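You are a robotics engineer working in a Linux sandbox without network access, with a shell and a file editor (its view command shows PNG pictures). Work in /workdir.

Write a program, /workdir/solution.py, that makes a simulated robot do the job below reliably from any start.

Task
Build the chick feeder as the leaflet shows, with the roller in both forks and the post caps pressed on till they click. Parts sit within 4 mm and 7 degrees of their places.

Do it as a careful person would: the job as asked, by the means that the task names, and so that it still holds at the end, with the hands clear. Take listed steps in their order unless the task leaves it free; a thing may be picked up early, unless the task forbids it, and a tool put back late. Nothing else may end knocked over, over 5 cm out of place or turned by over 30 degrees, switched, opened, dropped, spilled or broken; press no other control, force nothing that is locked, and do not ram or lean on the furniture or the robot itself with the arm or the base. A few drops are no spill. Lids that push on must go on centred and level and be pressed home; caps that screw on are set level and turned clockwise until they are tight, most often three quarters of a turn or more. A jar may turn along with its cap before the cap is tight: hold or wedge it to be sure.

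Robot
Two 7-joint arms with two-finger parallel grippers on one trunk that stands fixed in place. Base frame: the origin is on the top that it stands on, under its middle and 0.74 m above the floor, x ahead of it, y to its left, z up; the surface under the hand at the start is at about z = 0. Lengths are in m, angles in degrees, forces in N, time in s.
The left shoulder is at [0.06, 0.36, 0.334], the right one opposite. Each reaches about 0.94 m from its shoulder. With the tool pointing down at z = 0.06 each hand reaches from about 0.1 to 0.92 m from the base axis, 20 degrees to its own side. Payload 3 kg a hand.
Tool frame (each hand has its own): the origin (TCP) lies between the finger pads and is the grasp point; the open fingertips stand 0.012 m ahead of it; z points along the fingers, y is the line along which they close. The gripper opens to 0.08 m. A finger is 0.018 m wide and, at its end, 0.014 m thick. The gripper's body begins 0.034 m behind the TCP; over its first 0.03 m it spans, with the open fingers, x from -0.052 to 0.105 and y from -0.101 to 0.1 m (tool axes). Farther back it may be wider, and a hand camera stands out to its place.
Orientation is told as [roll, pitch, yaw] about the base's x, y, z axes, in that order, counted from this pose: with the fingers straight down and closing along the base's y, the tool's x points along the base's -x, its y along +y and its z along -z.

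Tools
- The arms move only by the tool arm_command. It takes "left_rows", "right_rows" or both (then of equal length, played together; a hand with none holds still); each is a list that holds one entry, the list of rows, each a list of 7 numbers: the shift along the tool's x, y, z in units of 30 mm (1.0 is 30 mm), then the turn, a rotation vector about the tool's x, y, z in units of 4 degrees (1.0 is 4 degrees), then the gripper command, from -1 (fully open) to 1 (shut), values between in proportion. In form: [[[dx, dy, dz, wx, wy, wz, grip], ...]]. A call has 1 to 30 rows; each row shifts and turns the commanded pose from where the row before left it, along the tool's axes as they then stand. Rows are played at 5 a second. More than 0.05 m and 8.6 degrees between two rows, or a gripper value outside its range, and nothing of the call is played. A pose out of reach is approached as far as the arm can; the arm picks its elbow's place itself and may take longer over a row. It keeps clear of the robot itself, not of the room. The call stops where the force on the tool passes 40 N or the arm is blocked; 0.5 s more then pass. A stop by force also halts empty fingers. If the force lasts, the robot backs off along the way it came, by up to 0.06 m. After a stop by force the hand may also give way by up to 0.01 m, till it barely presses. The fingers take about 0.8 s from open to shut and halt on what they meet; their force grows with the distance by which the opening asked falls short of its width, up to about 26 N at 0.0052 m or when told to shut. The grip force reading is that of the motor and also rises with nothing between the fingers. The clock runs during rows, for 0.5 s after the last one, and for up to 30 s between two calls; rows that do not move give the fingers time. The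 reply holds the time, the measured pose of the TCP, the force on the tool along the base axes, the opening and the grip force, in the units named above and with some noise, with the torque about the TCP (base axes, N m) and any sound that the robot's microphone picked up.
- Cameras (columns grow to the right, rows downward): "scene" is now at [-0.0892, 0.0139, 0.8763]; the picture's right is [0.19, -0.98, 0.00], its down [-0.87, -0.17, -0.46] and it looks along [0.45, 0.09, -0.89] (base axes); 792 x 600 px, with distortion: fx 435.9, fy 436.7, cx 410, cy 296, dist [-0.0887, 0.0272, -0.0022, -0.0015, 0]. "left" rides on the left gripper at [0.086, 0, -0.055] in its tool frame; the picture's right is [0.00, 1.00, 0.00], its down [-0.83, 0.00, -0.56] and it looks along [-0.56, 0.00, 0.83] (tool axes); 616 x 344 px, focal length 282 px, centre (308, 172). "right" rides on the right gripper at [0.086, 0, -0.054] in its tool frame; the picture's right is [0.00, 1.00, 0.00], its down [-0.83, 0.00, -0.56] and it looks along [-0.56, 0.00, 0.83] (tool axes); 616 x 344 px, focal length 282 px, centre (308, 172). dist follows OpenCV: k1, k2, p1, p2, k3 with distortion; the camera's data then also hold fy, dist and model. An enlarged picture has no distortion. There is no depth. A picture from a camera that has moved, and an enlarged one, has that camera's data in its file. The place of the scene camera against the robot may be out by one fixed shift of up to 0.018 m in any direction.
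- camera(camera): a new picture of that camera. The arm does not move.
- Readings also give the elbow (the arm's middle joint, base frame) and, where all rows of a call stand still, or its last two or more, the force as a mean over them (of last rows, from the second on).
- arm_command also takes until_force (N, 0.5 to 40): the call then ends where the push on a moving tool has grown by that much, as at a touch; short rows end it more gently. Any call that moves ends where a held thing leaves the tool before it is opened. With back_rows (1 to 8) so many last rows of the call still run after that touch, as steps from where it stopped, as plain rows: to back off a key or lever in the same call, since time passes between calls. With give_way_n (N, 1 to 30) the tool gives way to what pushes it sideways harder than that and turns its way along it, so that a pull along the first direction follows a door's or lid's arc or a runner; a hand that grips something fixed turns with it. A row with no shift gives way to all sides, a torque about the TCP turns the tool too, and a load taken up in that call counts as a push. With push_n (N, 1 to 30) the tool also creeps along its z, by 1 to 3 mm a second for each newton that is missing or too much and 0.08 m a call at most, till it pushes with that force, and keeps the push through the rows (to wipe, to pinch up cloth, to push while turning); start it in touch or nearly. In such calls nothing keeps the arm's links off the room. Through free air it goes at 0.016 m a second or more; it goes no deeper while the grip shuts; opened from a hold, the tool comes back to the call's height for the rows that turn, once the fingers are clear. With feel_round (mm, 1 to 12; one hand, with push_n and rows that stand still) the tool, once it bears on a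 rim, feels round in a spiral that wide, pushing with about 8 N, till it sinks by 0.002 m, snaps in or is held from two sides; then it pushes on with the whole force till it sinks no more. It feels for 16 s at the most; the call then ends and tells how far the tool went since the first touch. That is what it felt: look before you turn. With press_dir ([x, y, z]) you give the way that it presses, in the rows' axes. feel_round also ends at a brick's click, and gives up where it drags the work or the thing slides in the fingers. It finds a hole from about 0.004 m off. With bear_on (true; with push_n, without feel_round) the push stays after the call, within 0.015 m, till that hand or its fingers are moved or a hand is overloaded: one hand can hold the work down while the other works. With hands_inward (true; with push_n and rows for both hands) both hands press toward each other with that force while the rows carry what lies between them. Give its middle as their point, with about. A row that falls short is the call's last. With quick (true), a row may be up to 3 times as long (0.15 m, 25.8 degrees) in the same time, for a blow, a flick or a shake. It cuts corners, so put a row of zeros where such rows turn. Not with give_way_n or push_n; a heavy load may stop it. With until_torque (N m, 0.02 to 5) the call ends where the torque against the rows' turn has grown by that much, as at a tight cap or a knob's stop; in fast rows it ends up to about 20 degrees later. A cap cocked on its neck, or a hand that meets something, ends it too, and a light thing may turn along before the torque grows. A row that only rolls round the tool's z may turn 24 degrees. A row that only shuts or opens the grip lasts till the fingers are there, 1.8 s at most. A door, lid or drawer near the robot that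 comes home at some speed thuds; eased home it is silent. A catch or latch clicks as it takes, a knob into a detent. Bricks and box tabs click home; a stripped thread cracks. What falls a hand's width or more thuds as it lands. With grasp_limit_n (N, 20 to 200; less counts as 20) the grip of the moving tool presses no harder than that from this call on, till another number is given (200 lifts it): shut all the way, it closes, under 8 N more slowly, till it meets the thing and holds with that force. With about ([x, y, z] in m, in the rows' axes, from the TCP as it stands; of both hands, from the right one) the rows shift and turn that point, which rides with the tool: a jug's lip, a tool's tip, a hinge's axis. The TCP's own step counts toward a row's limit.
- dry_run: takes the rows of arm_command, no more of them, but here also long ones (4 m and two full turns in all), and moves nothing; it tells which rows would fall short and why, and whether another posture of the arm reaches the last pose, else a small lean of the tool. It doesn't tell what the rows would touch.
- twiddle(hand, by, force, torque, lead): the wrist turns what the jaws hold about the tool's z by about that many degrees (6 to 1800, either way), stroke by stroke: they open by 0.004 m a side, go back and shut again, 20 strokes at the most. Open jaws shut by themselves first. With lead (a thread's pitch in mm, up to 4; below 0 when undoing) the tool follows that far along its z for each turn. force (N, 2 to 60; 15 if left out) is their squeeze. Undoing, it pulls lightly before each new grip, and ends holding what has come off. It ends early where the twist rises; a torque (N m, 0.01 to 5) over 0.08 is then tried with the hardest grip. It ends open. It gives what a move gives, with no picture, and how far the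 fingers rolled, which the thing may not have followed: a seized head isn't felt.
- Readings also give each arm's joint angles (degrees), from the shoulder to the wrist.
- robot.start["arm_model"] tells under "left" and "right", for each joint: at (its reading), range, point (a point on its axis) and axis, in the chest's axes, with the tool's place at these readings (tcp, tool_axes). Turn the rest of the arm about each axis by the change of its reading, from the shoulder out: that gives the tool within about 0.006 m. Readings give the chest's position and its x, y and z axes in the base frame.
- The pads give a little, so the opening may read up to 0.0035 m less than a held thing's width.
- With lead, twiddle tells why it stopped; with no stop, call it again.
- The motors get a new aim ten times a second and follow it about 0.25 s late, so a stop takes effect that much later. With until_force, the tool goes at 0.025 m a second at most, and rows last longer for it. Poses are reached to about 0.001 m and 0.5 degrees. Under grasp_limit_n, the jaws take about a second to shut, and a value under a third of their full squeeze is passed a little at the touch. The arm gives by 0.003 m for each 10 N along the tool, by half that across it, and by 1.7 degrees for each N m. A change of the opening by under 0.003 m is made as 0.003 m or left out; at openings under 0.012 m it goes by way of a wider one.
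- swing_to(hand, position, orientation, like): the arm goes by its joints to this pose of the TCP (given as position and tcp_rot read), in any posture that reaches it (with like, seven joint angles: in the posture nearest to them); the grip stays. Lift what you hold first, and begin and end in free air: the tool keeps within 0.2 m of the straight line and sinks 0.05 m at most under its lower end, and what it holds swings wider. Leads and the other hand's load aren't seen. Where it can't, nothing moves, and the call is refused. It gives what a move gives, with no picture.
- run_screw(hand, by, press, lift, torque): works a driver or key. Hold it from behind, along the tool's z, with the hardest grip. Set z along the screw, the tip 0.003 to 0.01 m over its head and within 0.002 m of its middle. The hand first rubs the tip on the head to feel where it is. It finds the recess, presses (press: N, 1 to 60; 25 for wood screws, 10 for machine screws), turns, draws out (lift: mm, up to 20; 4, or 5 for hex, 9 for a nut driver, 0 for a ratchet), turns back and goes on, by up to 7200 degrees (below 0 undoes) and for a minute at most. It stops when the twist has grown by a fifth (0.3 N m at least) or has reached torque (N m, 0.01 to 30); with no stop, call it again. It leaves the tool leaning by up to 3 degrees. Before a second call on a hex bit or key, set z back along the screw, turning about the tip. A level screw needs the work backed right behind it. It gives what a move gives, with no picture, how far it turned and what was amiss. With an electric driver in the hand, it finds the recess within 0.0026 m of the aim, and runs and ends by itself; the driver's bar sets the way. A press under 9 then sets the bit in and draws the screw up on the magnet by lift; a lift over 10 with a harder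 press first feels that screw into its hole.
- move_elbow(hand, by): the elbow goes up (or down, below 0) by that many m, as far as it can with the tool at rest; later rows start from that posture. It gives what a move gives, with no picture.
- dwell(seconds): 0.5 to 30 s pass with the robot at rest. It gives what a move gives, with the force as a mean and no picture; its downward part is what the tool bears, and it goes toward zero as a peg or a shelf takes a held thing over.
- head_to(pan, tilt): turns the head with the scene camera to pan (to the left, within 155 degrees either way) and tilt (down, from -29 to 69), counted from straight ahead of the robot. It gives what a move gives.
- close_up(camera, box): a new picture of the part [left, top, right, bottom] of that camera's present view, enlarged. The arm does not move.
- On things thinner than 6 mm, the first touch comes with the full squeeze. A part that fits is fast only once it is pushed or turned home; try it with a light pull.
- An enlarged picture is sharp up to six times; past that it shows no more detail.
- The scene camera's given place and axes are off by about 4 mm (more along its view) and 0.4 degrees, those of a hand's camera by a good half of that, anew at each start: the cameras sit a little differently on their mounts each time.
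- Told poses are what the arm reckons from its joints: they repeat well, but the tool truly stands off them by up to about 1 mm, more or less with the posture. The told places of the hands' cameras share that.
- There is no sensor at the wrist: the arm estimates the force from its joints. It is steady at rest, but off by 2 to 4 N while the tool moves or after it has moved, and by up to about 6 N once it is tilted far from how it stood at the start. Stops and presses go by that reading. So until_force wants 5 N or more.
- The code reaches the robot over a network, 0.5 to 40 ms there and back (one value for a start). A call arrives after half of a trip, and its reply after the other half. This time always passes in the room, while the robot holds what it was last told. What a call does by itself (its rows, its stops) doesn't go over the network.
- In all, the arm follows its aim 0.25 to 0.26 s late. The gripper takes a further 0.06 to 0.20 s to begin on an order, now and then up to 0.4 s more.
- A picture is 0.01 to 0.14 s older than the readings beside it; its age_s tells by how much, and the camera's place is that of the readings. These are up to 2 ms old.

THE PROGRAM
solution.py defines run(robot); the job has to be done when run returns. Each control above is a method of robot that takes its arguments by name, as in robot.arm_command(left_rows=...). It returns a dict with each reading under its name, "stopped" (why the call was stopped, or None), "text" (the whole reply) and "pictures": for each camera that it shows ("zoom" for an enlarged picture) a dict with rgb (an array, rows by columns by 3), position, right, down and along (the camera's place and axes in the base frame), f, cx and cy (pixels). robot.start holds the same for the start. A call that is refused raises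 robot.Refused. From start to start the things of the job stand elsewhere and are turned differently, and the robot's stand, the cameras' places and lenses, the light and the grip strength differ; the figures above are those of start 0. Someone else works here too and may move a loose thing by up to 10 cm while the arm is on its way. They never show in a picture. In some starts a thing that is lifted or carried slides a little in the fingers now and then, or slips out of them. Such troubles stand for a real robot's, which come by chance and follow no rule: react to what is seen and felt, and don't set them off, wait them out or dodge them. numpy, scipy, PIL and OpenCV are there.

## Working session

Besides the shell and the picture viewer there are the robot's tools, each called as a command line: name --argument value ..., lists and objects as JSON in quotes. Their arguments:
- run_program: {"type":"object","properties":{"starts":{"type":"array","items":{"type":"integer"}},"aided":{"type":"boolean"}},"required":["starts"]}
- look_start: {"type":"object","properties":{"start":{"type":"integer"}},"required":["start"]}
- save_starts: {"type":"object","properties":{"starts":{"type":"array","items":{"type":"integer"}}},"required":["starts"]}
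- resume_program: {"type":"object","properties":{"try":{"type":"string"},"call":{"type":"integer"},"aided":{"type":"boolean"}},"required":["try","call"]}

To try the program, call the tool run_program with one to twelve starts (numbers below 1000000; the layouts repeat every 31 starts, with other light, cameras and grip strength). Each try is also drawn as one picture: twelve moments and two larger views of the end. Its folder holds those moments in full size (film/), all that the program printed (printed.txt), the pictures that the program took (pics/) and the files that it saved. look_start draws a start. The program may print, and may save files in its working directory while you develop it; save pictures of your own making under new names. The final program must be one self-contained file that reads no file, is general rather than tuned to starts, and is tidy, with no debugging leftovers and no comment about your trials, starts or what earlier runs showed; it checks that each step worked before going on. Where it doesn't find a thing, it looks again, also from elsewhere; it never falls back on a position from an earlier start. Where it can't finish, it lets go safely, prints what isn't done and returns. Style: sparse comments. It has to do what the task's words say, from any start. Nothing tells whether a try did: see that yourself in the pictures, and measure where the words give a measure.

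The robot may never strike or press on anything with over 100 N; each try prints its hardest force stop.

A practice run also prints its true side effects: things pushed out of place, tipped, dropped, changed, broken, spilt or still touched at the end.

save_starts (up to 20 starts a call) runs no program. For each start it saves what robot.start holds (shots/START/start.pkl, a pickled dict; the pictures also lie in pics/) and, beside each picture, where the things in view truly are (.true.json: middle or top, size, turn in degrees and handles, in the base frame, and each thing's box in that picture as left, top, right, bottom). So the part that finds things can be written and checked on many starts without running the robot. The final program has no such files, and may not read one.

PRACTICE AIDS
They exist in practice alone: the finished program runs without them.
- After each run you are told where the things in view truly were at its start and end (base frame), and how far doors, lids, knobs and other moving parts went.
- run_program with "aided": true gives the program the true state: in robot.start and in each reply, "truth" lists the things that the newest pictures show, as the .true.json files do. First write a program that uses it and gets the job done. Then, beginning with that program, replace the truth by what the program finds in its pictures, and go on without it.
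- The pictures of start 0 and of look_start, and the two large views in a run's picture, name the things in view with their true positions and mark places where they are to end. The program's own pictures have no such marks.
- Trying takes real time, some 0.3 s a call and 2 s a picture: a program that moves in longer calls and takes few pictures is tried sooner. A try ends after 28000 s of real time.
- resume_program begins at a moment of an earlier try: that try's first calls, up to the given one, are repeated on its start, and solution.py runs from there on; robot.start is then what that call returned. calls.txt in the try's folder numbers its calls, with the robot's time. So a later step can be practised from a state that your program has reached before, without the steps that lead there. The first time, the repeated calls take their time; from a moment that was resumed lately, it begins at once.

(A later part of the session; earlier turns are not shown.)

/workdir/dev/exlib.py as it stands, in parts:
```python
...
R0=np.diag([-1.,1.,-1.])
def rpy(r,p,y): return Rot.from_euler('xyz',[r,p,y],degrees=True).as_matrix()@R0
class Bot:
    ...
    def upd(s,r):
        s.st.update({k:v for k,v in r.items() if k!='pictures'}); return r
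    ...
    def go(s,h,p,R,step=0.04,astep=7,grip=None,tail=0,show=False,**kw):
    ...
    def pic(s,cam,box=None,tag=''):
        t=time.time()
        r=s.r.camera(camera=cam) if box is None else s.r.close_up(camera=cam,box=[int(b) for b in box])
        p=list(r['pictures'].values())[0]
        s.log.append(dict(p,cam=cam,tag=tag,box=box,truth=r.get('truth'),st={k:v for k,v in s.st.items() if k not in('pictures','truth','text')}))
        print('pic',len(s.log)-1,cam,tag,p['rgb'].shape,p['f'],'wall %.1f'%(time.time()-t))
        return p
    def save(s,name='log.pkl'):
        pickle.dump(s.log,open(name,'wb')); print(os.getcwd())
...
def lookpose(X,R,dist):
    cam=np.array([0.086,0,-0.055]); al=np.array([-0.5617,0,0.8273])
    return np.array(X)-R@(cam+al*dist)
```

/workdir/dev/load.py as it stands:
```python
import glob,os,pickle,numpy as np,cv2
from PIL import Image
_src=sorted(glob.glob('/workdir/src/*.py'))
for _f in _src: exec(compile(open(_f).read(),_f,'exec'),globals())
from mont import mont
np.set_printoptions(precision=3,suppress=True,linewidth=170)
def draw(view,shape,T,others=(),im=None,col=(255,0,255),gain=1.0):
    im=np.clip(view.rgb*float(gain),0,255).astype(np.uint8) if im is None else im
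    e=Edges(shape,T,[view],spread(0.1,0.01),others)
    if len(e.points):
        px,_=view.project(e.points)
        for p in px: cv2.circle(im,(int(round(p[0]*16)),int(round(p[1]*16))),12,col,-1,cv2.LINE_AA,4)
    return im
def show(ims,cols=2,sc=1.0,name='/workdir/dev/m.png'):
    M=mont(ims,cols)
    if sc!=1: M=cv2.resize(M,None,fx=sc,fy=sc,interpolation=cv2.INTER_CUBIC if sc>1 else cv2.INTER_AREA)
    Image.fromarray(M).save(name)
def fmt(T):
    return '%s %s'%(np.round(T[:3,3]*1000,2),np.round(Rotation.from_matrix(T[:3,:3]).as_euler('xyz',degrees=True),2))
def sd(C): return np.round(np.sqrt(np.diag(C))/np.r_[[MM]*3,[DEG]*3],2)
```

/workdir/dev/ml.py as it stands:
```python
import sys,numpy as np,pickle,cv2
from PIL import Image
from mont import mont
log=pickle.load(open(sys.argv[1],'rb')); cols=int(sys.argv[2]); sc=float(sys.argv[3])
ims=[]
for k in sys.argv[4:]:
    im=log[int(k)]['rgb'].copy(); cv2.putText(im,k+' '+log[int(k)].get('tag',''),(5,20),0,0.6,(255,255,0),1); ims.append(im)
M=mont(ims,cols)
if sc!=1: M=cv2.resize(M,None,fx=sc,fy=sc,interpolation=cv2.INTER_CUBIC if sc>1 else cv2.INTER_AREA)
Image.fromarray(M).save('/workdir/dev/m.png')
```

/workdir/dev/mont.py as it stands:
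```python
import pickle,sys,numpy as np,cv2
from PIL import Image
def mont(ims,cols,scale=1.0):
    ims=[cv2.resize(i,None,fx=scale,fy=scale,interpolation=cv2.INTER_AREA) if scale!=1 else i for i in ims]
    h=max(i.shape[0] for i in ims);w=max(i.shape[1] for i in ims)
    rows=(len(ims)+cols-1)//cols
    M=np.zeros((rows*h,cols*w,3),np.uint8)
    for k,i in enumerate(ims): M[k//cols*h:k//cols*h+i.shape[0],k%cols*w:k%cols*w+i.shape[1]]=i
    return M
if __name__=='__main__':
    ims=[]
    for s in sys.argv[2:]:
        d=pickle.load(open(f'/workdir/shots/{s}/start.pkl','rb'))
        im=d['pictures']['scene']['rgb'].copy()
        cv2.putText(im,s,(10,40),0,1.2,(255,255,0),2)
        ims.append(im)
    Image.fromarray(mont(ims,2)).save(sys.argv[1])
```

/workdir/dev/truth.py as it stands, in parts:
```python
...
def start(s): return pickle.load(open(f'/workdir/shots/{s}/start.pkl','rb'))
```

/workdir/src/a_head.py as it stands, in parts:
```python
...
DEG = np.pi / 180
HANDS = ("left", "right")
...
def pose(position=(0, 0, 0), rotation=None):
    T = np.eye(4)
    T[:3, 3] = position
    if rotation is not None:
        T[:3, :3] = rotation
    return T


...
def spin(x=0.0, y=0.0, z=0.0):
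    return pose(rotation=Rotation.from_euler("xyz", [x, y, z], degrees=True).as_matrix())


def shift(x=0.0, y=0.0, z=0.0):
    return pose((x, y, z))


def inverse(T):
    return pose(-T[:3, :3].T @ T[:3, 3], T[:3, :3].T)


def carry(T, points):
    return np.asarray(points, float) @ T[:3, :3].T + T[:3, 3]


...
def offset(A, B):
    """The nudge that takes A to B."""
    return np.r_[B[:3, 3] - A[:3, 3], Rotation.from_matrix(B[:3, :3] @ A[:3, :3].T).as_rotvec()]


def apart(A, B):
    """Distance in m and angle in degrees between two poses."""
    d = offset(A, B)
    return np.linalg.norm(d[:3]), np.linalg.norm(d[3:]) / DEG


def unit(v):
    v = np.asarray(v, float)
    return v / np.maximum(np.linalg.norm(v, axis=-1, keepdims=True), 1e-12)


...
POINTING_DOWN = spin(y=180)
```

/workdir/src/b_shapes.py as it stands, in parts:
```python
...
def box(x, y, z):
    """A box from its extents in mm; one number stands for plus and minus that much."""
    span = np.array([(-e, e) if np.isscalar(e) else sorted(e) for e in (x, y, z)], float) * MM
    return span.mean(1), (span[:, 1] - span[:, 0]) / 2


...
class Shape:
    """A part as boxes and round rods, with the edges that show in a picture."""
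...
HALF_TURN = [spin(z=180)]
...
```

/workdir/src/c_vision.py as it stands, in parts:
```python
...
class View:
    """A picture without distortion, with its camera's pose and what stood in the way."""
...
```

View /workdir/dev/m.png

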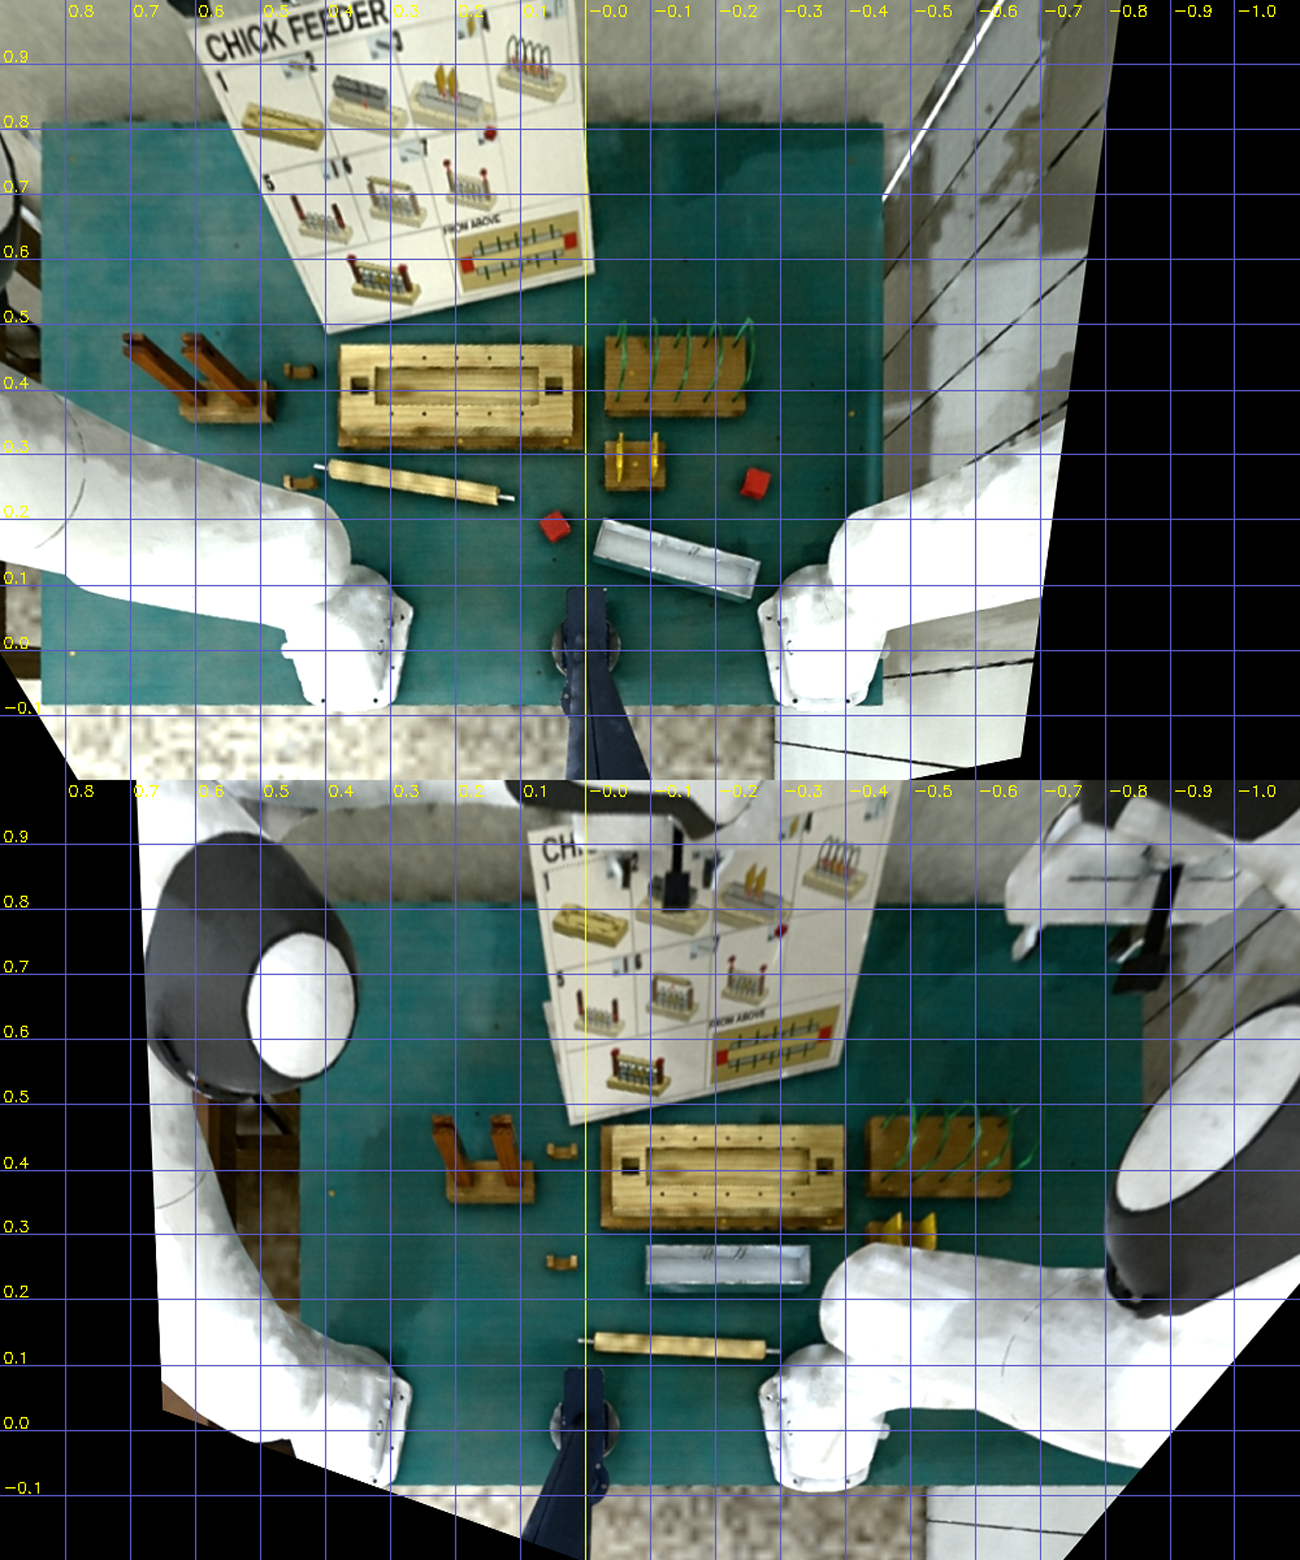

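View /workdir/dev/m2.png

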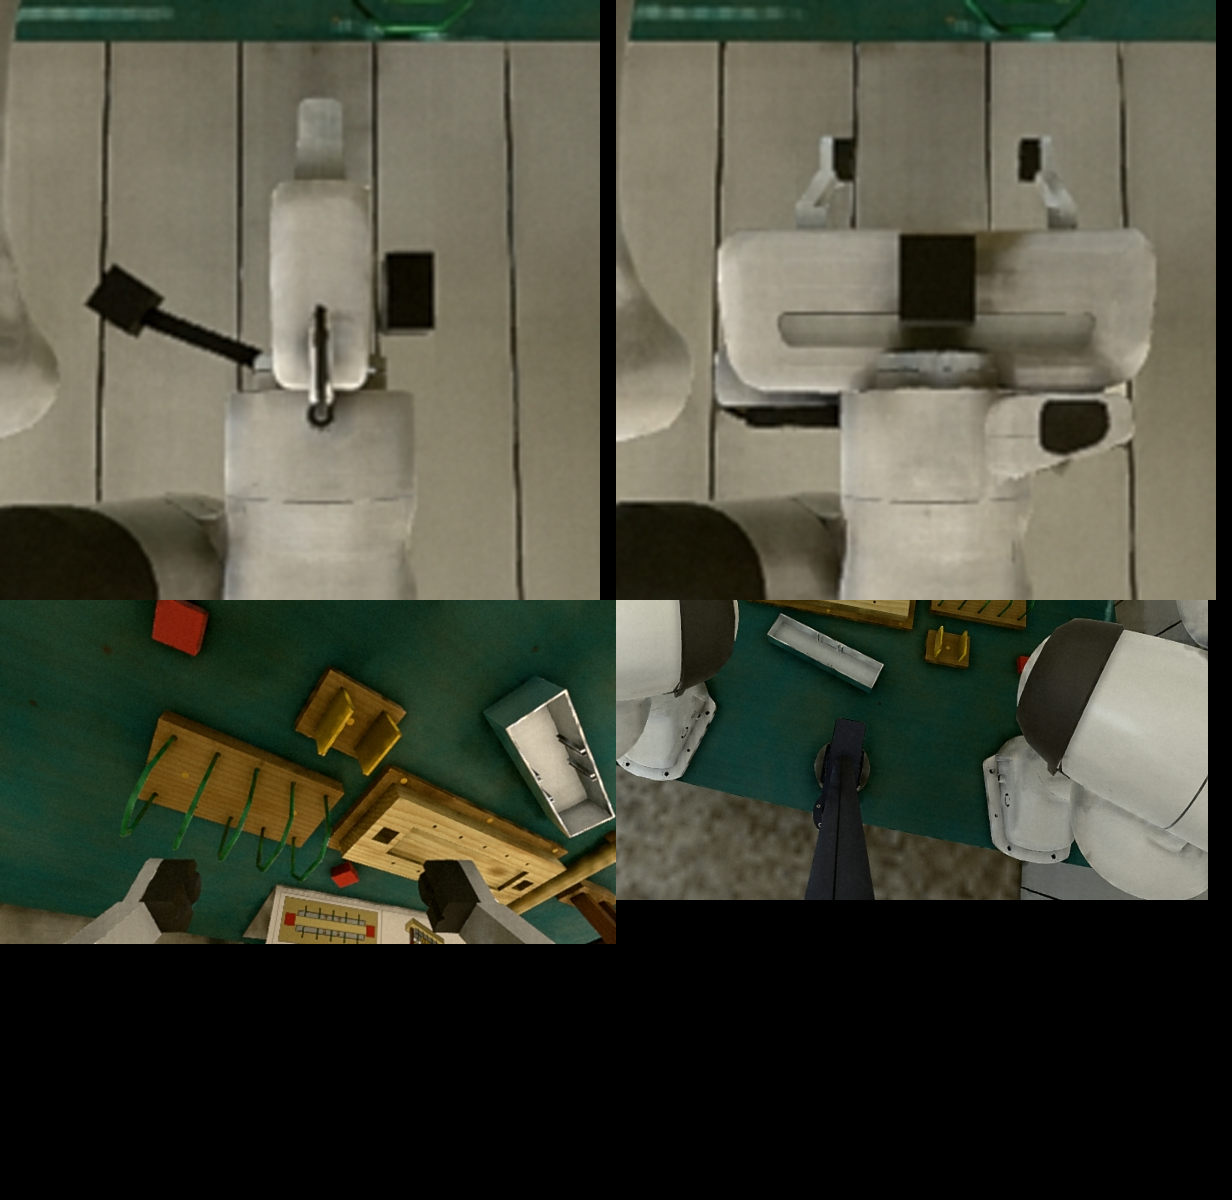

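```bash
cd /workdir; python3 - <<'E'
s=open('src/b_shapes.py').read()
s+='''
    def gap(self, other):
        """A lower bound of the distance between two sets of boxes."""
        between = other.middle[None] - self.middle[:, None]
        reach = np.linalg.norm(self.half, axis=1)[:, None] + np.linalg.norm(other.half, axis=1)
        rough = np.linalg.norm(between, axis=2) - reach
        i, j = np.nonzero(rough < 0.06)
        if not len(i):
            return 0.06
        A, B = self.axes[i].transpose(0, 2, 1), other.axes[j].transpose(0, 2, 1)
        crossed = unit(np.cross(A[:, :, None], B[:, None]).reshape(-1, 9, 3) + 1e-9)
        ways = np.concatenate([A, B, crossed], 1)
        gaps = (np.abs(ways @ between[i, j, :, None]) - np.abs(ways @ self.axes[i]) @ self.half[i, :, None]
                - np.abs(ways @ other.axes[j]) @ other.half[j, :, None])
        return min(gaps.max(1).min(), 0.06)
'''
open('src/b_shapes.py','w').write(s)
E
cat > src/d_kin.py <<'E'


# ---------------------------------------------------------------- the arms' geometry

CAMERA = pose((0.0855, 0, -0.0545), np.array([[0, -0.8273, -0.5617], [1, 0, 0], [0, -0.5617, 0.8273]]))
PALM = Shape("palm", [box(22, 103, (-64, -33)), box(32, 103, (-108, -64)), box((-54, -20), 18, (-80, -40)),
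                      box(25, 92, (-148, -108)), box(44, 44, (-200, -100))])
BOOM = Shape("boom", [box((74, 110), 17, (-84, -48)), box((20, 80), 8, (-100, -66))])
FINGER = Shape("finger", [box(9, (0, 14), (-9, 12)), box(10, (6, 20), (-20, -9)), box(11, (10, 27), (-34, -20))])
FOOT = Shape("foot", [box((-155, 75), 100, (0, 25)), box((-150, 72), 75, (0, 145))])
MAST = Shape("mast", [box(52, 52, (0, 110)), box((-90, 66), 42, (90, 170)), box((-60, 25), 25, (0, 800)),
                      box((-150, 60), 80, (780, 950))])


def hand_at(T, width, boom=True):
    fingers = [(FINGER, T @ side @ shift(y=width / 2)) for side in (np.eye(4), HALF_TURN[0])]
    return fingers + [(PALM, T)] + [(BOOM, T)] * boom


def rolls(axis, angles):
    """Rotations about one axis, or one axis each, by many angles."""
    return Rotation.from_rotvec(axis * np.asarray(angles)[:, None]).as_matrix()


def dot(a, b):
    return (a * b).sum(-1)


def angle_about(axis, u, v):
    return np.arctan2(dot(axis, np.cross(u, v)), dot(u, v) - dot(axis, u) * dot(axis, v))


def angles_for(axis, u, v, value):
    """The two turns of u about the axis after which u . v has that value; NaN where there are none."""
    fixed = dot(axis, u) * dot(axis, v)
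    ratio = (value - fixed) / np.maximum(np.hypot(dot(axis, np.cross(u, v)), dot(u, v) - fixed), 1e-9)
    swing = np.where(np.abs(ratio) <= 1, np.arccos(np.clip(ratio, -1, 1)), np.nan)
    return angle_about(axis, u, v)[:, None] + swing[:, None] * (-1, 1)


class Arm:
    """Forward and inverse kinematics of one arm, with balls that wrap its links. Angles in degrees."""

    def __init__(self, model, chest):
        self.at = np.array(model["at"], float)
        self.low, self.high = np.array(model["range"], float).T
        self.point = carry(chest, model["point"])
        self.axis = unit(np.array(model["axis"]) @ chest[:3, :3].T)
        self.tool = chest @ pose(model["tcp"], Rotation.from_matrix(np.array(model["tool_axes"]).T).as_matrix())
        shoulder, top, elbow, wrist = self.point[[0, 2, 3, 4]]
        back = self.axis[4] * np.sign(self.axis[4] @ (elbow - wrist))
        balls = [(0, shoulder - UP * d, 0.06) for d in (0.16, 0.09)]
        balls += [(1, shoulder + self.axis[1] * d, 0.066) for d in (-0.06, 0, 0.06)]
        balls += [(1, shoulder + (top - shoulder) * k, 0.06) for k in (0.3, 0.55, 0.8)]
        self.trunk = len(balls)
        balls += [(2, elbow + self.axis[3] * d, 0.062) for d in (-0.05, 0.05)]
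        balls += [(3, wrist + back * d, 0.06) for d in (0.34, 0.27, 0.2)]
        self.wrist = len(balls)
        balls += [(4, wrist + back * d + self.axis[5] * s, 0.048) for d in (0.13, 0.06, 0) for s in (-0.06, 0.06)]
        balls += [(5, wrist, 0.055)] + [(6, carry(self.tool, (0, 0, z)), 0.052) for z in (-0.25, -0.2)]
        self.link, self.ball, self.radius = (np.array(column) for column in zip(*balls))

    def links(self, q):
        R, t, motions = np.tile(np.eye(3), (len(q), 1, 1)), np.zeros((len(q), 3)), []
        for point, axis, angle in zip(self.point, self.axis, ((q - self.at) * DEG).T):
            step = rolls(axis, angle)
            t = t + (R @ (point - step @ point)[..., None])[..., 0]
            R = R @ step
            motions.append((R, t))
        return np.stack([R for R, _ in motions], 1), np.stack([t for _, t in motions], 1)

    def tools(self, q):
        R, t = self.links(q)
        return [pose(shift_, turn_) @ self.tool for turn_, shift_ in zip(R[:, 6], t[:, 6])]

    def balls(self, q):
        R, t = self.links(q)
        return (R[:, self.link] @ self.ball[..., None])[..., 0] + t[:, self.link]

    def postures(self, T, last=None):
        """Joint angles that put the tool at T: all of them, for each given angle of the last joint."""
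        a, (shoulder, elbow, wrist, flange) = self.axis, self.point[[0, 3, 4, 6]]
        last = np.arange(self.low[6] + 2, self.high[6], 3.0) if last is None else last
        moved = T @ inverse(self.tool)
        undo = rolls(a[6], (self.at[6] - last) * DEG)
        s = {"q7": (last - self.at[6]) * DEG, "hand": moved[:3, :3] @ undo,
             "reach": carry(moved, undo @ (wrist - flange) + flange) - shoulder}

        def branch(name, angles):
            rows, columns = np.nonzero(np.isfinite(angles))
            s.update({key: value[rows] for key, value in s.items()})
            s[name] = angles[rows, columns]
            return len(rows)

        fore, upper = wrist - elbow, shoulder - elbow
        value = (fore @ fore + upper @ upper - dot(s["reach"], s["reach"])) / 2
        if not branch("q4", angles_for(a[3], np.tile(fore, (len(last), 1)), upper, value)):
            return np.zeros((0, 7))
        s["bend"] = rolls(a[3], s["q4"])
        bent, way = unit(s["bend"] @ fore - upper), unit(s["reach"])
        hinge = unit(np.cross(bent, way))
        s["aim"] = rolls(hinge, angle_about(hinge, bent, way))
        if not branch("swivel", angles_for(way, s["aim"] @ s["bend"] @ a[4], s["hand"] @ a[5], a[4] @ a[5])):
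            return np.zeros((0, 7))
        s["arm"] = rolls(unit(s["reach"]), s["swivel"]) @ s["aim"]
        lean = np.clip(s["arm"] @ a[2] @ a[0], -0.999999, 0.999999)
        if not branch("q2", angles_for(a[1], np.tile(a[2], (len(lean), 1)), a[0], lean)):
            return np.zeros((0, 7))
        second = rolls(a[1], s["q2"])
        q1 = angle_about(a[0], second @ a[2], s["arm"] @ a[2])
        q3 = angle_about(a[2], a[1], (rolls(a[0], q1) @ second).transpose(0, 2, 1) @ s["arm"] @ a[1])
        rest = (s["arm"] @ s["bend"]).transpose(0, 2, 1) @ s["hand"]
        q5 = angle_about(a[4], a[5], rest @ a[5])
        q6 = angle_about(a[5], a[4], rolls(a[4], -q5) @ rest @ a[4])
        q = np.column_stack([q1, s["q2"], q3, s["q4"], q5, q6, s["q7"]]) / DEG + self.at
        q = (q - self.low) % 360 + self.low
        return q[self.slack(q).min(1) > 1.5]

    def slack(self, q):
        return np.minimum(q - self.low, self.high - q)

    def strain(self, q):
        """Low for postures well inside the joints' ranges, with the elbow up and the wrist plain."""
        tight = np.maximum(0, 1 - self.slack(q) / (35, 25, 35, 15, 35, 25, 30))
        return 4 * (tight ** 2).sum(1) + (q[:, 2] / 90) ** 2 + (q[:, 4] / 120) ** 2 + (q[:, 0] / 170) ** 2

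    def follow(self, q, T):
        """The posture at T that the arm would slip into from q nearby, or None."""
        options = self.postures(T, q[6] + np.arange(-24.0, 25.0))
        if not len(options):
            return None
        change = np.abs(options - q)
        best = np.argmin(((change / 25) ** 2).sum(1) + self.strain(options))
        return options[best] if change[best].max() < 40 else None
E
cat > dev/t6.py <<'E'
from truth import *
import time
d=start(0); chest=pose(d['chest position'],np.array(d['chest axes']).T)
A={h:Arm(d['arm_model'][h],chest) for h in HANDS}
L=pickle.load(open('/workdir/runs/006_start0/log.pkl','rb'))
for l in L[0:64:7]:
    for h in HANDS:
        q=np.array(l['st'][h+'_joint angles']); T=pose(l['st'][h+'_position'])@spin(*l['st'][h+'_tcp_rot'])@POINTING_DOWN
        t=time.time(); Q=A[h].postures(T); t=time.time()-t
        e=max(apart(X,T)[0] for X in A[h].tools(Q)); s=A[h].strain(Q)
        print(h,np.round(apart(A[h].tools(q[None])[0],T),4),len(Q),'%.5f %.1fms'%(e,t*1000),q,Q[s.argmin()].round(),A[h].strain(q[None]),s.min().round(2))
print(inverse(T)@View(L[62],'r').told)
E
cd dev; python3 t6.py
```

```text
left [0.    0.053] 69 0.00008 3.2ms [ 25.3 -16.4  13.6 143.1  14.3  65.5  30.8] [ 35. -16.   4. 143.  12.  65.  33.] [0.059] 0.05
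right [0.001 0.062] 69 0.00007 3.2ms [ -7.1 -36.5  -7.  150.2  -4.5  66.2 -10.9] [ -9. -36.  -5. 150.  -3.  66. -12.] [0.009] 0.01
left [0.001 0.125] 68 0.00008 2.5ms [ 30.5 -16.6   9.1 144.2 -10.2  62.  -45.2] [ 31. -17.   8. 144. -10.  62. -45.] [0.05] 0.05
right [0.001 0.073] 69 0.00007 2.9ms [ -7.1 -36.5  -6.9 150.2  -4.5  66.2 -10.9] [ -9. -36.  -5. 150.  -3.  66. -12.] [0.009] 0.01
left [0.001 0.125] 40 0.00008 2.7ms [ 13.4 -19.6  22.7 148.1  35.5  50.7  81.9] [ 31. -18.   5. 149.  29.  48.  87.] [0.157] 0.09
right [0.001 0.073] 69 0.00007 2.9ms [ -7.1 -36.5  -6.9 150.2  -4.5  66.2 -10.9] [ -9. -36.  -5. 150.  -3.  66. -12.] [0.009] 0.01
left [0.001 0.102] 60 0.00008 2.8ms [ 42.8 -23.8  24.4 157.8  -4.4  59.1 -40.3] [ 54. -22.  13. 158. -10.  60. -36.] [0.138] 0.13
right [0.001 0.073] 69 0.00007 2.9ms [ -7.1 -36.5  -6.9 150.2  -4.5  66.2 -10.9] [ -9. -36.  -5. 150.  -3.  66. -12.] [0.009] 0.01
left [0.    0.059] 40 0.00008 3.0ms [-39.4 -76.5  65.2 161.8  49.6  76.5  59.2] [-36. -71.  63. 162.  45.  72.  63.] [0.929] 0.89
right [0.001 0.073] 69 0.00007 2.9ms [ -7.1 -36.5  -6.9 150.2  -4.5  66.2 -10.9] [ -9. -36.  -5. 150.  -3.  66. -12.] [0.009] 0.01
left [0.    0.047] 71 0.00008 2.9ms [-52.1 -43.3  32.6 149.2  22.7  70.8 -34.8] [-10. -36.  -4. 150.  -3.  66. -12.] [0.261] 0.01
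right [0.001 0.122] 57 0.00007 2.4ms [ 19.1   7.1  35.8 119.    8.8  64.2  50.5] [ 45.   6.   9. 119.  12.  65.  48.] [0.176] 0.09
left [0.    0.074] 71 0.00008 2.9ms [-52.1 -43.3  32.6 149.2  22.6  70.8 -34.8] [-10. -36.  -4. 150.  -3.  66. -12.] [0.261] 0.01
right [0.    0.132] 62 0.00007 2.6ms [ 16.6 -25.4   8.5 161.7  42.3  40.7 -97.3] [ 12. -26.  14. 161.  45.  42. -99.] [0.272] 0.27
left [0.    0.067] 71 0.00008 2.9ms [-52.  -43.3  32.5 149.2  22.6  70.8 -34.8] [-10. -36.  -4. 150.  -3.  66. -12.] [0.259] 0.01
right [0.    0.039] 68 0.00007 2.6ms [  -2.6  -11.2  -22.8  153.2   24.1   50.6 -132.1] [ -19.  -10.   -6.  153.   28.   52. -135.] [0.105] 0.07
left [0.    0.067] 71 0.00008 3.0ms [-52.  -43.3  32.5 149.2  22.6  70.8 -34.8] [-10. -36.  -4. 150.  -3.  66. -12.] [0.259] 0.01Traceback (most recent call last):
  File "/workdir/dev/t6.py", line 10, in <module>
    e=max(apart(X,T)[0] for X in A[h].tools(Q)); s=A[h].strain(Q)
ValueError: max() iterable argument is empty
```

```bash
cd /workdir; cat src/a_head.py src/b_shapes.py src/c_vision.py src/d_kin.py dev/exlib.py > solution.py; cat >> solution.py <<'E'
def run(robot):
    b=Bot(robot); d=robot.start
    chest=pose(d['chest position'],np.array(d['chest axes']).T)
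    A={h:Arm(d['arm_model'][h],chest) for h in HANDS}
    def rep(h,T,tag):
        p,R=b.pose(h); e=offset(T,pose(p,R)); print('%-8s t=%.1f'%(tag,b.st['time_s']),np.round(e[:3]*1000,1),np.round(e[3:]/DEG,1),b.st[h+'_joint angles'],b.st[h+'_wrist_force'])
    def swing(h,T,q):
        e=Rot.from_matrix(T[:3,:3]@R0.T).as_euler('xyz',degrees=True)
        try:
            r=b.upd(robot.swing_to(hand=h,position=T[:3,3].tolist(),orientation=e.tolist(),like=[float(x) for x in q])); print(r['stopped'],r['text'][:60].split('\n')[0],[k for k in r if k not in d])
        except robot.Refused as x: print('REFUSED',x)
        print('want',q.round(1)); rep(h,T,'swing')
    def still(h,T,n=1):
        b.upd(robot.arm_command(**{h+'_rows':[[[0]*6+[-1]]*n]})); rep(h,T,'still')
    def raw(h,T,dx):
        b.upd(robot.arm_command(**{h+'_rows':[[[*(np.array(dx)/30).tolist(),0,0,0,-1]]]})); rep(h,T,str(dx))
    T=pose((0.4,-0.1,0.3))@POINTING_DOWN; Q=A['right'].postures(T)
    swing('right',T,Q[np.argmin(np.abs(Q[:,2]+60)+A['right'].strain(Q))])
    for i in range(3): still('right',T)
    for k in range(3):
        T=shift(z=-0.05)@T; b.go('right',T[:3,3],T[:3,:3],step=0.01); rep('right',T,'down')
    for i in range(3): still('right',T)
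    for i in range(6): raw('right',T,[0.3,0,0])
    for i in range(4): raw('right',T,[-0.3,0,0])
    for i in range(4): raw('right',T,[0,0.3,0])
    T=pose((0.4,-0.1,0.3))@POINTING_DOWN; b.go('right',T[:3,3],T[:3,:3])
    for i in range(3): still('right',T)
    T=pose((0.3,-0.2,0.35))@spin(z=170)@spin(y=-35)@POINTING_DOWN; T=pose(lookpose([0,0,0.15],rpy(0,-45,130),0.42),rpy(0,-45,130)); Q=A['right'].postures(T)
    swing('right',T,Q[np.argmin(A['right'].strain(Q))]); b.pic('right')
    T=pose((0.45,-0.36,0.55))@POINTING_DOWN; Q=A['right'].postures(T)
    swing('right',T,Q[np.argmin(A['right'].strain(Q))])
    T=pose(lookpose([0,0,0.15],rpy(0,-45,-150),0.45),rpy(0,-45,-150)); Q=A['left'].postures(T)
    swing('left',T,Q[np.argmin(A['left'].strain(Q))]); b.pic('left')
    T=pose((0.45,0.36,0.55))@POINTING_DOWN; Q=A['left'].postures(T)
    swing('left',T,Q[np.argmin(A['left'].strain(Q))]); b.pic('scene')
    r=robot.head_to(pan=0,tilt=62); print(r['pictures'].keys()); b.pic('scene')
    b.save()
E
```

```text
(no output)
```

run_program --starts '[0]'

```text
start 0: the program ran to its end; ended at 40 s after 37 calls; force stops 0; side effects: none; picture: runs/007_start0/film.png
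truly, at the start (base frame, m): feed trough middle [0.217, 0.078, 0.02], turned 73.0 degrees; wire hoop middle [0.415, -0.15, 0.052], turned -90.0 degrees; wire hoop middle [0.415, -0.194, 0.052], turned -90.0 degrees; wire hoop middle [0.415, -0.238, 0.052], turned -90.0 degrees; wire hoop middle [0.415, -0.282, 0.052], turned -90.0 degrees; wire hoop middle [0.415, -0.326, 0.052], turned -90.0 degrees; trough divider middle [0.28, -0.15, 0.033], turned -90.0 degrees; forked post middle [0.375, 0.48, 0.076], turned -90.0 degrees; trough divider middle [0.28, -0.2, 0.033], turned -90.0 degrees; forked post middle [0.375, 0.405, 0.076], turned -90.0 degrees; guard roller middle [0.34, 0.335, 0.017], turned 0.0 degrees; post cap middle [0.511, -0.026, 0.009], turned -123.0 degrees; post cap middle [0.275, -0.345, 0.009], turned -86.0 degrees; leaflet middle [0.667, 0.109, 0.133], turned -85.0 degrees; feeder base middle [0.385, 0.09, 0.019], turned -90.0 degrees
truly, at the end (base frame, m): feed trough middle [0.217, 0.078, 0.02], turned 73.0 degrees; wire hoop middle [0.415, -0.15, 0.052], turned -90.0 degrees; wire hoop middle [0.415, -0.194, 0.052], turned -90.0 degrees; wire hoop middle [0.415, -0.238, 0.052], turned -90.0 degrees; wire hoop middle [0.415, -0.282, 0.052], turned -90.0 degrees; wire hoop middle [0.415, -0.326, 0.052], turned -90.0 degrees; trough divider middle [0.28, -0.15, 0.033], turned -90.0 degrees; forked post middle [0.375, 0.48, 0.076], turned -90.0 degrees; trough divider middle [0.28, -0.2, 0.033], turned -90.0 degrees; forked post middle [0.375, 0.405, 0.076], turned -90.0 degrees; guard roller middle [0.34, 0.335, 0.017], turned 0.0 degrees; post cap middle [0.511, -0.026, 0.009], turned -123.0 degrees; post cap middle [0.275, -0.345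, 0.009], turned -86.0 degrees
   0.  -0.1] [124.5, -15.1, -90.9, 150.1, -28.5, 33.0, 58.1] [-0.8, -1.2, 0.4]
[-0.3, 0, 0] t=17.9 [-2.   0.6 -0.8] [ 0.   0.  -0.1] [124.5, -15.1, -90.9, 150.1, -28.6, 33.0, 58.1] [-1.1, -1.0, 0.5]
[-0.3, 0, 0] t=18.6 [-2.   0.6 -0.8] [ 0.   0.  -0.1] [124.5, -15.1, -90.9, 150.1, -28.6, 33.0, 58.1] [-1.0, -1.0, 0.5]
[-0.3, 0, 0] t=19.3 [-0.9  0.9 -0.9] [ 0.   0.  -0.1] [124.9, -15.1, -91.4, 149.9, -28.5, 33.0, 58.0] [-1.0, -1.0, 0.5]
[-0.3, 0, 0] t=20.0 [-1.   0.9 -1. ] [ 0.   0.  -0.1] [124.9, -15.1, -91.4, 149.9, -28.5, 33.0, 58.0] [-0.9, -0.9, 0.6]
[0, 0.3, 0] t=20.7 [-0.9  0.9 -1. ] [ 0.   0.  -0.1] [124.9, -15.1, -91.4, 149.9, -28.5, 33.0, 58.0] [-1.1, -0.7, 0.5]
[0, 0.3, 0] t=21.4 [-0.9  0.9 -1. ] [ 0.   0.  -0.1] [124.9, -15.1, -91.4, 149.9, -28.5, 33.0, 58.0] [-1.1, -0.8, 0.3]
[0, 0.3, 0] t=22.1 [-0.9  0.9 -1. ] [ 0.   0.  -0.1] [124.9, -15.1, -91.4, 149.9, -28.5, 33.0, 58.0] [-1.0, -0.9, 0.6]
[0, 0.3, 0] t=22.8 [-1.2  2.  -0.8] [ 0.   0.  -0.1] [125.3, -15.1, -91.6, 149.8, -28.4, 33.0, 58.1] [-0.7, -1.0, 0.2]
right t=24.1 wall 0.6 at [ 0.4    -0.1005  0.3001] [0.1, -0.1, -0.1] err [ 0.  -0.5  0.1] [ 0.1 -0.1 -0.1] F [-0.1, -0.8, -0.9] w 0.08 0.1 []
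still    t=24.8 [ 0.2 -0.5  0. ] [-0.   0.   0.4] [98.7, -34.8, -57.3, 141.7, -32.5, 63.0, 62.5] [0.4, -0.7, -1.3]
still    t=25.5 [ 0.2 -0.5  0. ] [-0.   0.   0.4] [98.7, -34.8, -57.3, 141.7, -32.6, 63.0, 62.5] [0.3, -1.0, -1.3]
still    t=26.2 [ 0.2 -0.5  0. ] [-0.   0.   0.4] [98.7, -34.8, -57.3, 141.7, -32.6, 63.0, 62.5] [0.4, -0.7, -1.2]
REFUSED it found no way there; nothing moved
want [ -52.8  -79.3   52.8  170.7   56.   129.8 -174. ]
swing    t=26.2 [199.1 139.1  49.2] [ -50.5   23.3 -121.5] [98.7, -34.8, -57.3, 141.7, -32.6, 63.0, 62.5] [0.4, -0.7, -1.2]
pic 0 right  (344, 616, 3) 281.9 wall 0.4
None time_s: 29.8 []
want [ -0.  -28.2   0.  114.7   0.   93.5   0. ]
swing    t=29.8 [-0.2 -0.2 -0.2] [0.  0.1 0. ] [0.0, -28.2, 0.0, 114.7, 0.0, 93.5, -0.1] [-0.5, -2.5, -0.9]
None time_s: 34.5 []
want [  16.8  -19.     1.9  152.5   32.9   81.7 -147. ]
swing    t=34.5 [-0.1  0.4  0.1] [-0.2 -0.   0. ] [18.0, -19.0, 0.6, 152.6, 32.8, 81.5, -146.9] [1.9, 2.5, -0.6]
pic 1 left  (344, 616, 3) 281.9 wall 1.4
None time_s: 38.6 []
want [  0.  -28.2  -0.  114.7  -0.   93.5   0. ]
swing    t=38.6 [ 0.1 -0.1 -0.2] [ 0.  -0.1  0. ] [-0.1, -28.2, 0.1, 114.8, 0.1, 93.3, -0.1] [1.8, 1.6, 0.5]
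pic 2 scene  (600, 792, 3) 435.9 wall 1.5
dict_keys([])
pic 3 scene  (600, 792, 3) 435.9 wall 0.8
/workdir/runs/007_start0
```

```bash
cd /workdir; R=$(ls -d runs/*start0 | tail -1); grep -v '^right t=\|^pic' $R/printed.txt | head -24; python3 dev/ml.py $R/log.pkl 2 1 0 1 2 3
```

```text
None time_s: 3.5 []
want [102.8 -38.4 -60.2 141.2 -36.4  65.3  66. ]
swing    t=3.5 [0.3 0.4 0. ] [ 0.  -0.1  0.1] [98.8, -34.5, -57.3, 141.6, -32.5, 62.9, 62.9] [0.2, -0.9, -0.8]
still    t=4.2 [0.3 0.3 0.1] [ 0.  -0.1  0.1] [98.7, -34.6, -57.2, 141.7, -32.5, 62.9, 62.8] [0.1, -0.8, -0.8]
still    t=4.9 [0.3 0.3 0.1] [ 0.  -0.1  0.1] [98.7, -34.6, -57.2, 141.7, -32.5, 62.9, 62.8] [0.1, -0.7, -0.9]
still    t=5.6 [0.3 0.3 0.1] [ 0.  -0.1  0.1] [98.7, -34.6, -57.2, 141.7, -32.5, 62.9, 62.8] [0.3, -0.8, -0.9]
down     t=7.3 [-0.7  0.3  0. ] [ 0.   0.1 -0.1] [101.2, -30.0, -63.2, 145.5, -33.3, 54.1, 62.6] [-0.3, -1.7, -1.0]
down     t=9.1 [-0.3 -0.3  0.8] [ 0.   0.  -0.1] [107.2, -23.3, -72.2, 148.1, -32.6, 44.3, 61.2] [-0.4, -1.8, -1.3]
down     t=10.8 [-0.1  0.6 -1. ] [ 0.   0.1 -0.1] [125.0, -15.2, -91.6, 149.8, -28.5, 33.1, 57.9] [-1.2, -0.9, 0.5]
still    t=11.5 [-0.1  0.6 -1. ] [ 0.   0.  -0.1] [124.9, -15.2, -91.5, 149.8, -28.6, 33.1, 58.0] [-1.0, -0.9, 0.4]
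still    t=12.2 [-0.1  0.6 -0.9] [ 0.   0.  -0.1] [124.9, -15.2, -91.5, 149.8, -28.6, 33.1, 58.0] [-1.0, -0.8, 0.5]
still    t=12.9 [-0.1  0.6 -0.9] [ 0.   0.  -0.1] [124.9, -15.2, -91.5, 149.8, -28.6, 33.1, 58.0] [-1.0, -1.0, 0.5]
[0.3, 0, 0] t=13.6 [-0.1  0.6 -0.9] [ 0.   0.  -0.1] [124.9, -15.2, -91.5, 149.8, -28.6, 33.1, 58.0] [-1.1, -0.8, 0.4]
[0.3, 0, 0] t=14.3 [-0.1  0.6 -1. ] [ 0.   0.  -0.1] [124.9, -15.2, -91.5, 149.8, -28.6, 33.1, 58.0] [-0.9, -0.9, 0.5]
[0.3, 0, 0] t=15.0 [-1.2  0.2 -1. ] [ 0.   0.  -0.1] [124.5, -15.2, -91.0, 150.0, -28.6, 33.0, 58.0] [-1.0, -1.0, 0.4]
[0.3, 0, 0] t=15.7 [-1.1  0.2 -1. ] [ 0.   0.  -0.1] [124.5, -15.2, -91.1, 150.0, -28.6, 33.0, 58.0] [-0.8, -0.9, 0.3]
[0.3, 0, 0] t=16.4 [-1.2  0.2 -1. ] [ 0.   0.  -0.1] [124.5, -15.2, -91.1, 150.0, -28.6, 33.0, 58.0] [-0.8, -0.9, 0.5]
[0.3, 0, 0] t=17.1 [-2.1  0.5 -0.9] [ 0.   0.  -0.1] [124.5, -15.1, -90.9, 150.1, -28.5, 33.0, 58.1] [-0.8, -1.2, 0.4]
[-0.3, 0, 0] t=17.9 [-2.   0.6 -0.8] [ 0.   0.  -0.1] [124.5, -15.1, -90.9, 150.1, -28.6, 33.0, 58.1] [-1.1, -1.0, 0.5]
[-0.3, 0, 0] t=18.6 [-2.   0.6 -0.8] [ 0.   0.  -0.1] [124.5, -15.1, -90.9, 150.1, -28.6, 33.0, 58.1] [-1.0, -1.0, 0.5]
[-0.3, 0, 0] t=19.3 [-0.9  0.9 -0.9] [ 0.   0.  -0.1] [124.9, -15.1, -91.4, 149.9, -28.5, 33.0, 58.0] [-1.0, -1.0, 0.5]
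[-0.3, 0, 0] t=20.0 [-1.   0.9 -1. ] [ 0.   0.  -0.1] [124.9, -15.1, -91.4, 149.9, -28.5, 33.0, 58.0] [-0.9, -0.9, 0.6]
[0, 0.3, 0] t=20.7 [-0.9  0.9 -1. ] [ 0.   0.  -0.1] [124.9, -15.1, -91.4, 149.9, -28.5, 33.0, 58.0] [-1.1, -0.7, 0.5]
[0, 0.3, 0] t=21.4 [-0.9  0.9 -1. ] [ 0.   0.  -0.1] [124.9, -15.1, -91.4, 149.9, -28.5, 33.0, 58.0] [-1.1, -0.8, 0.3]
```

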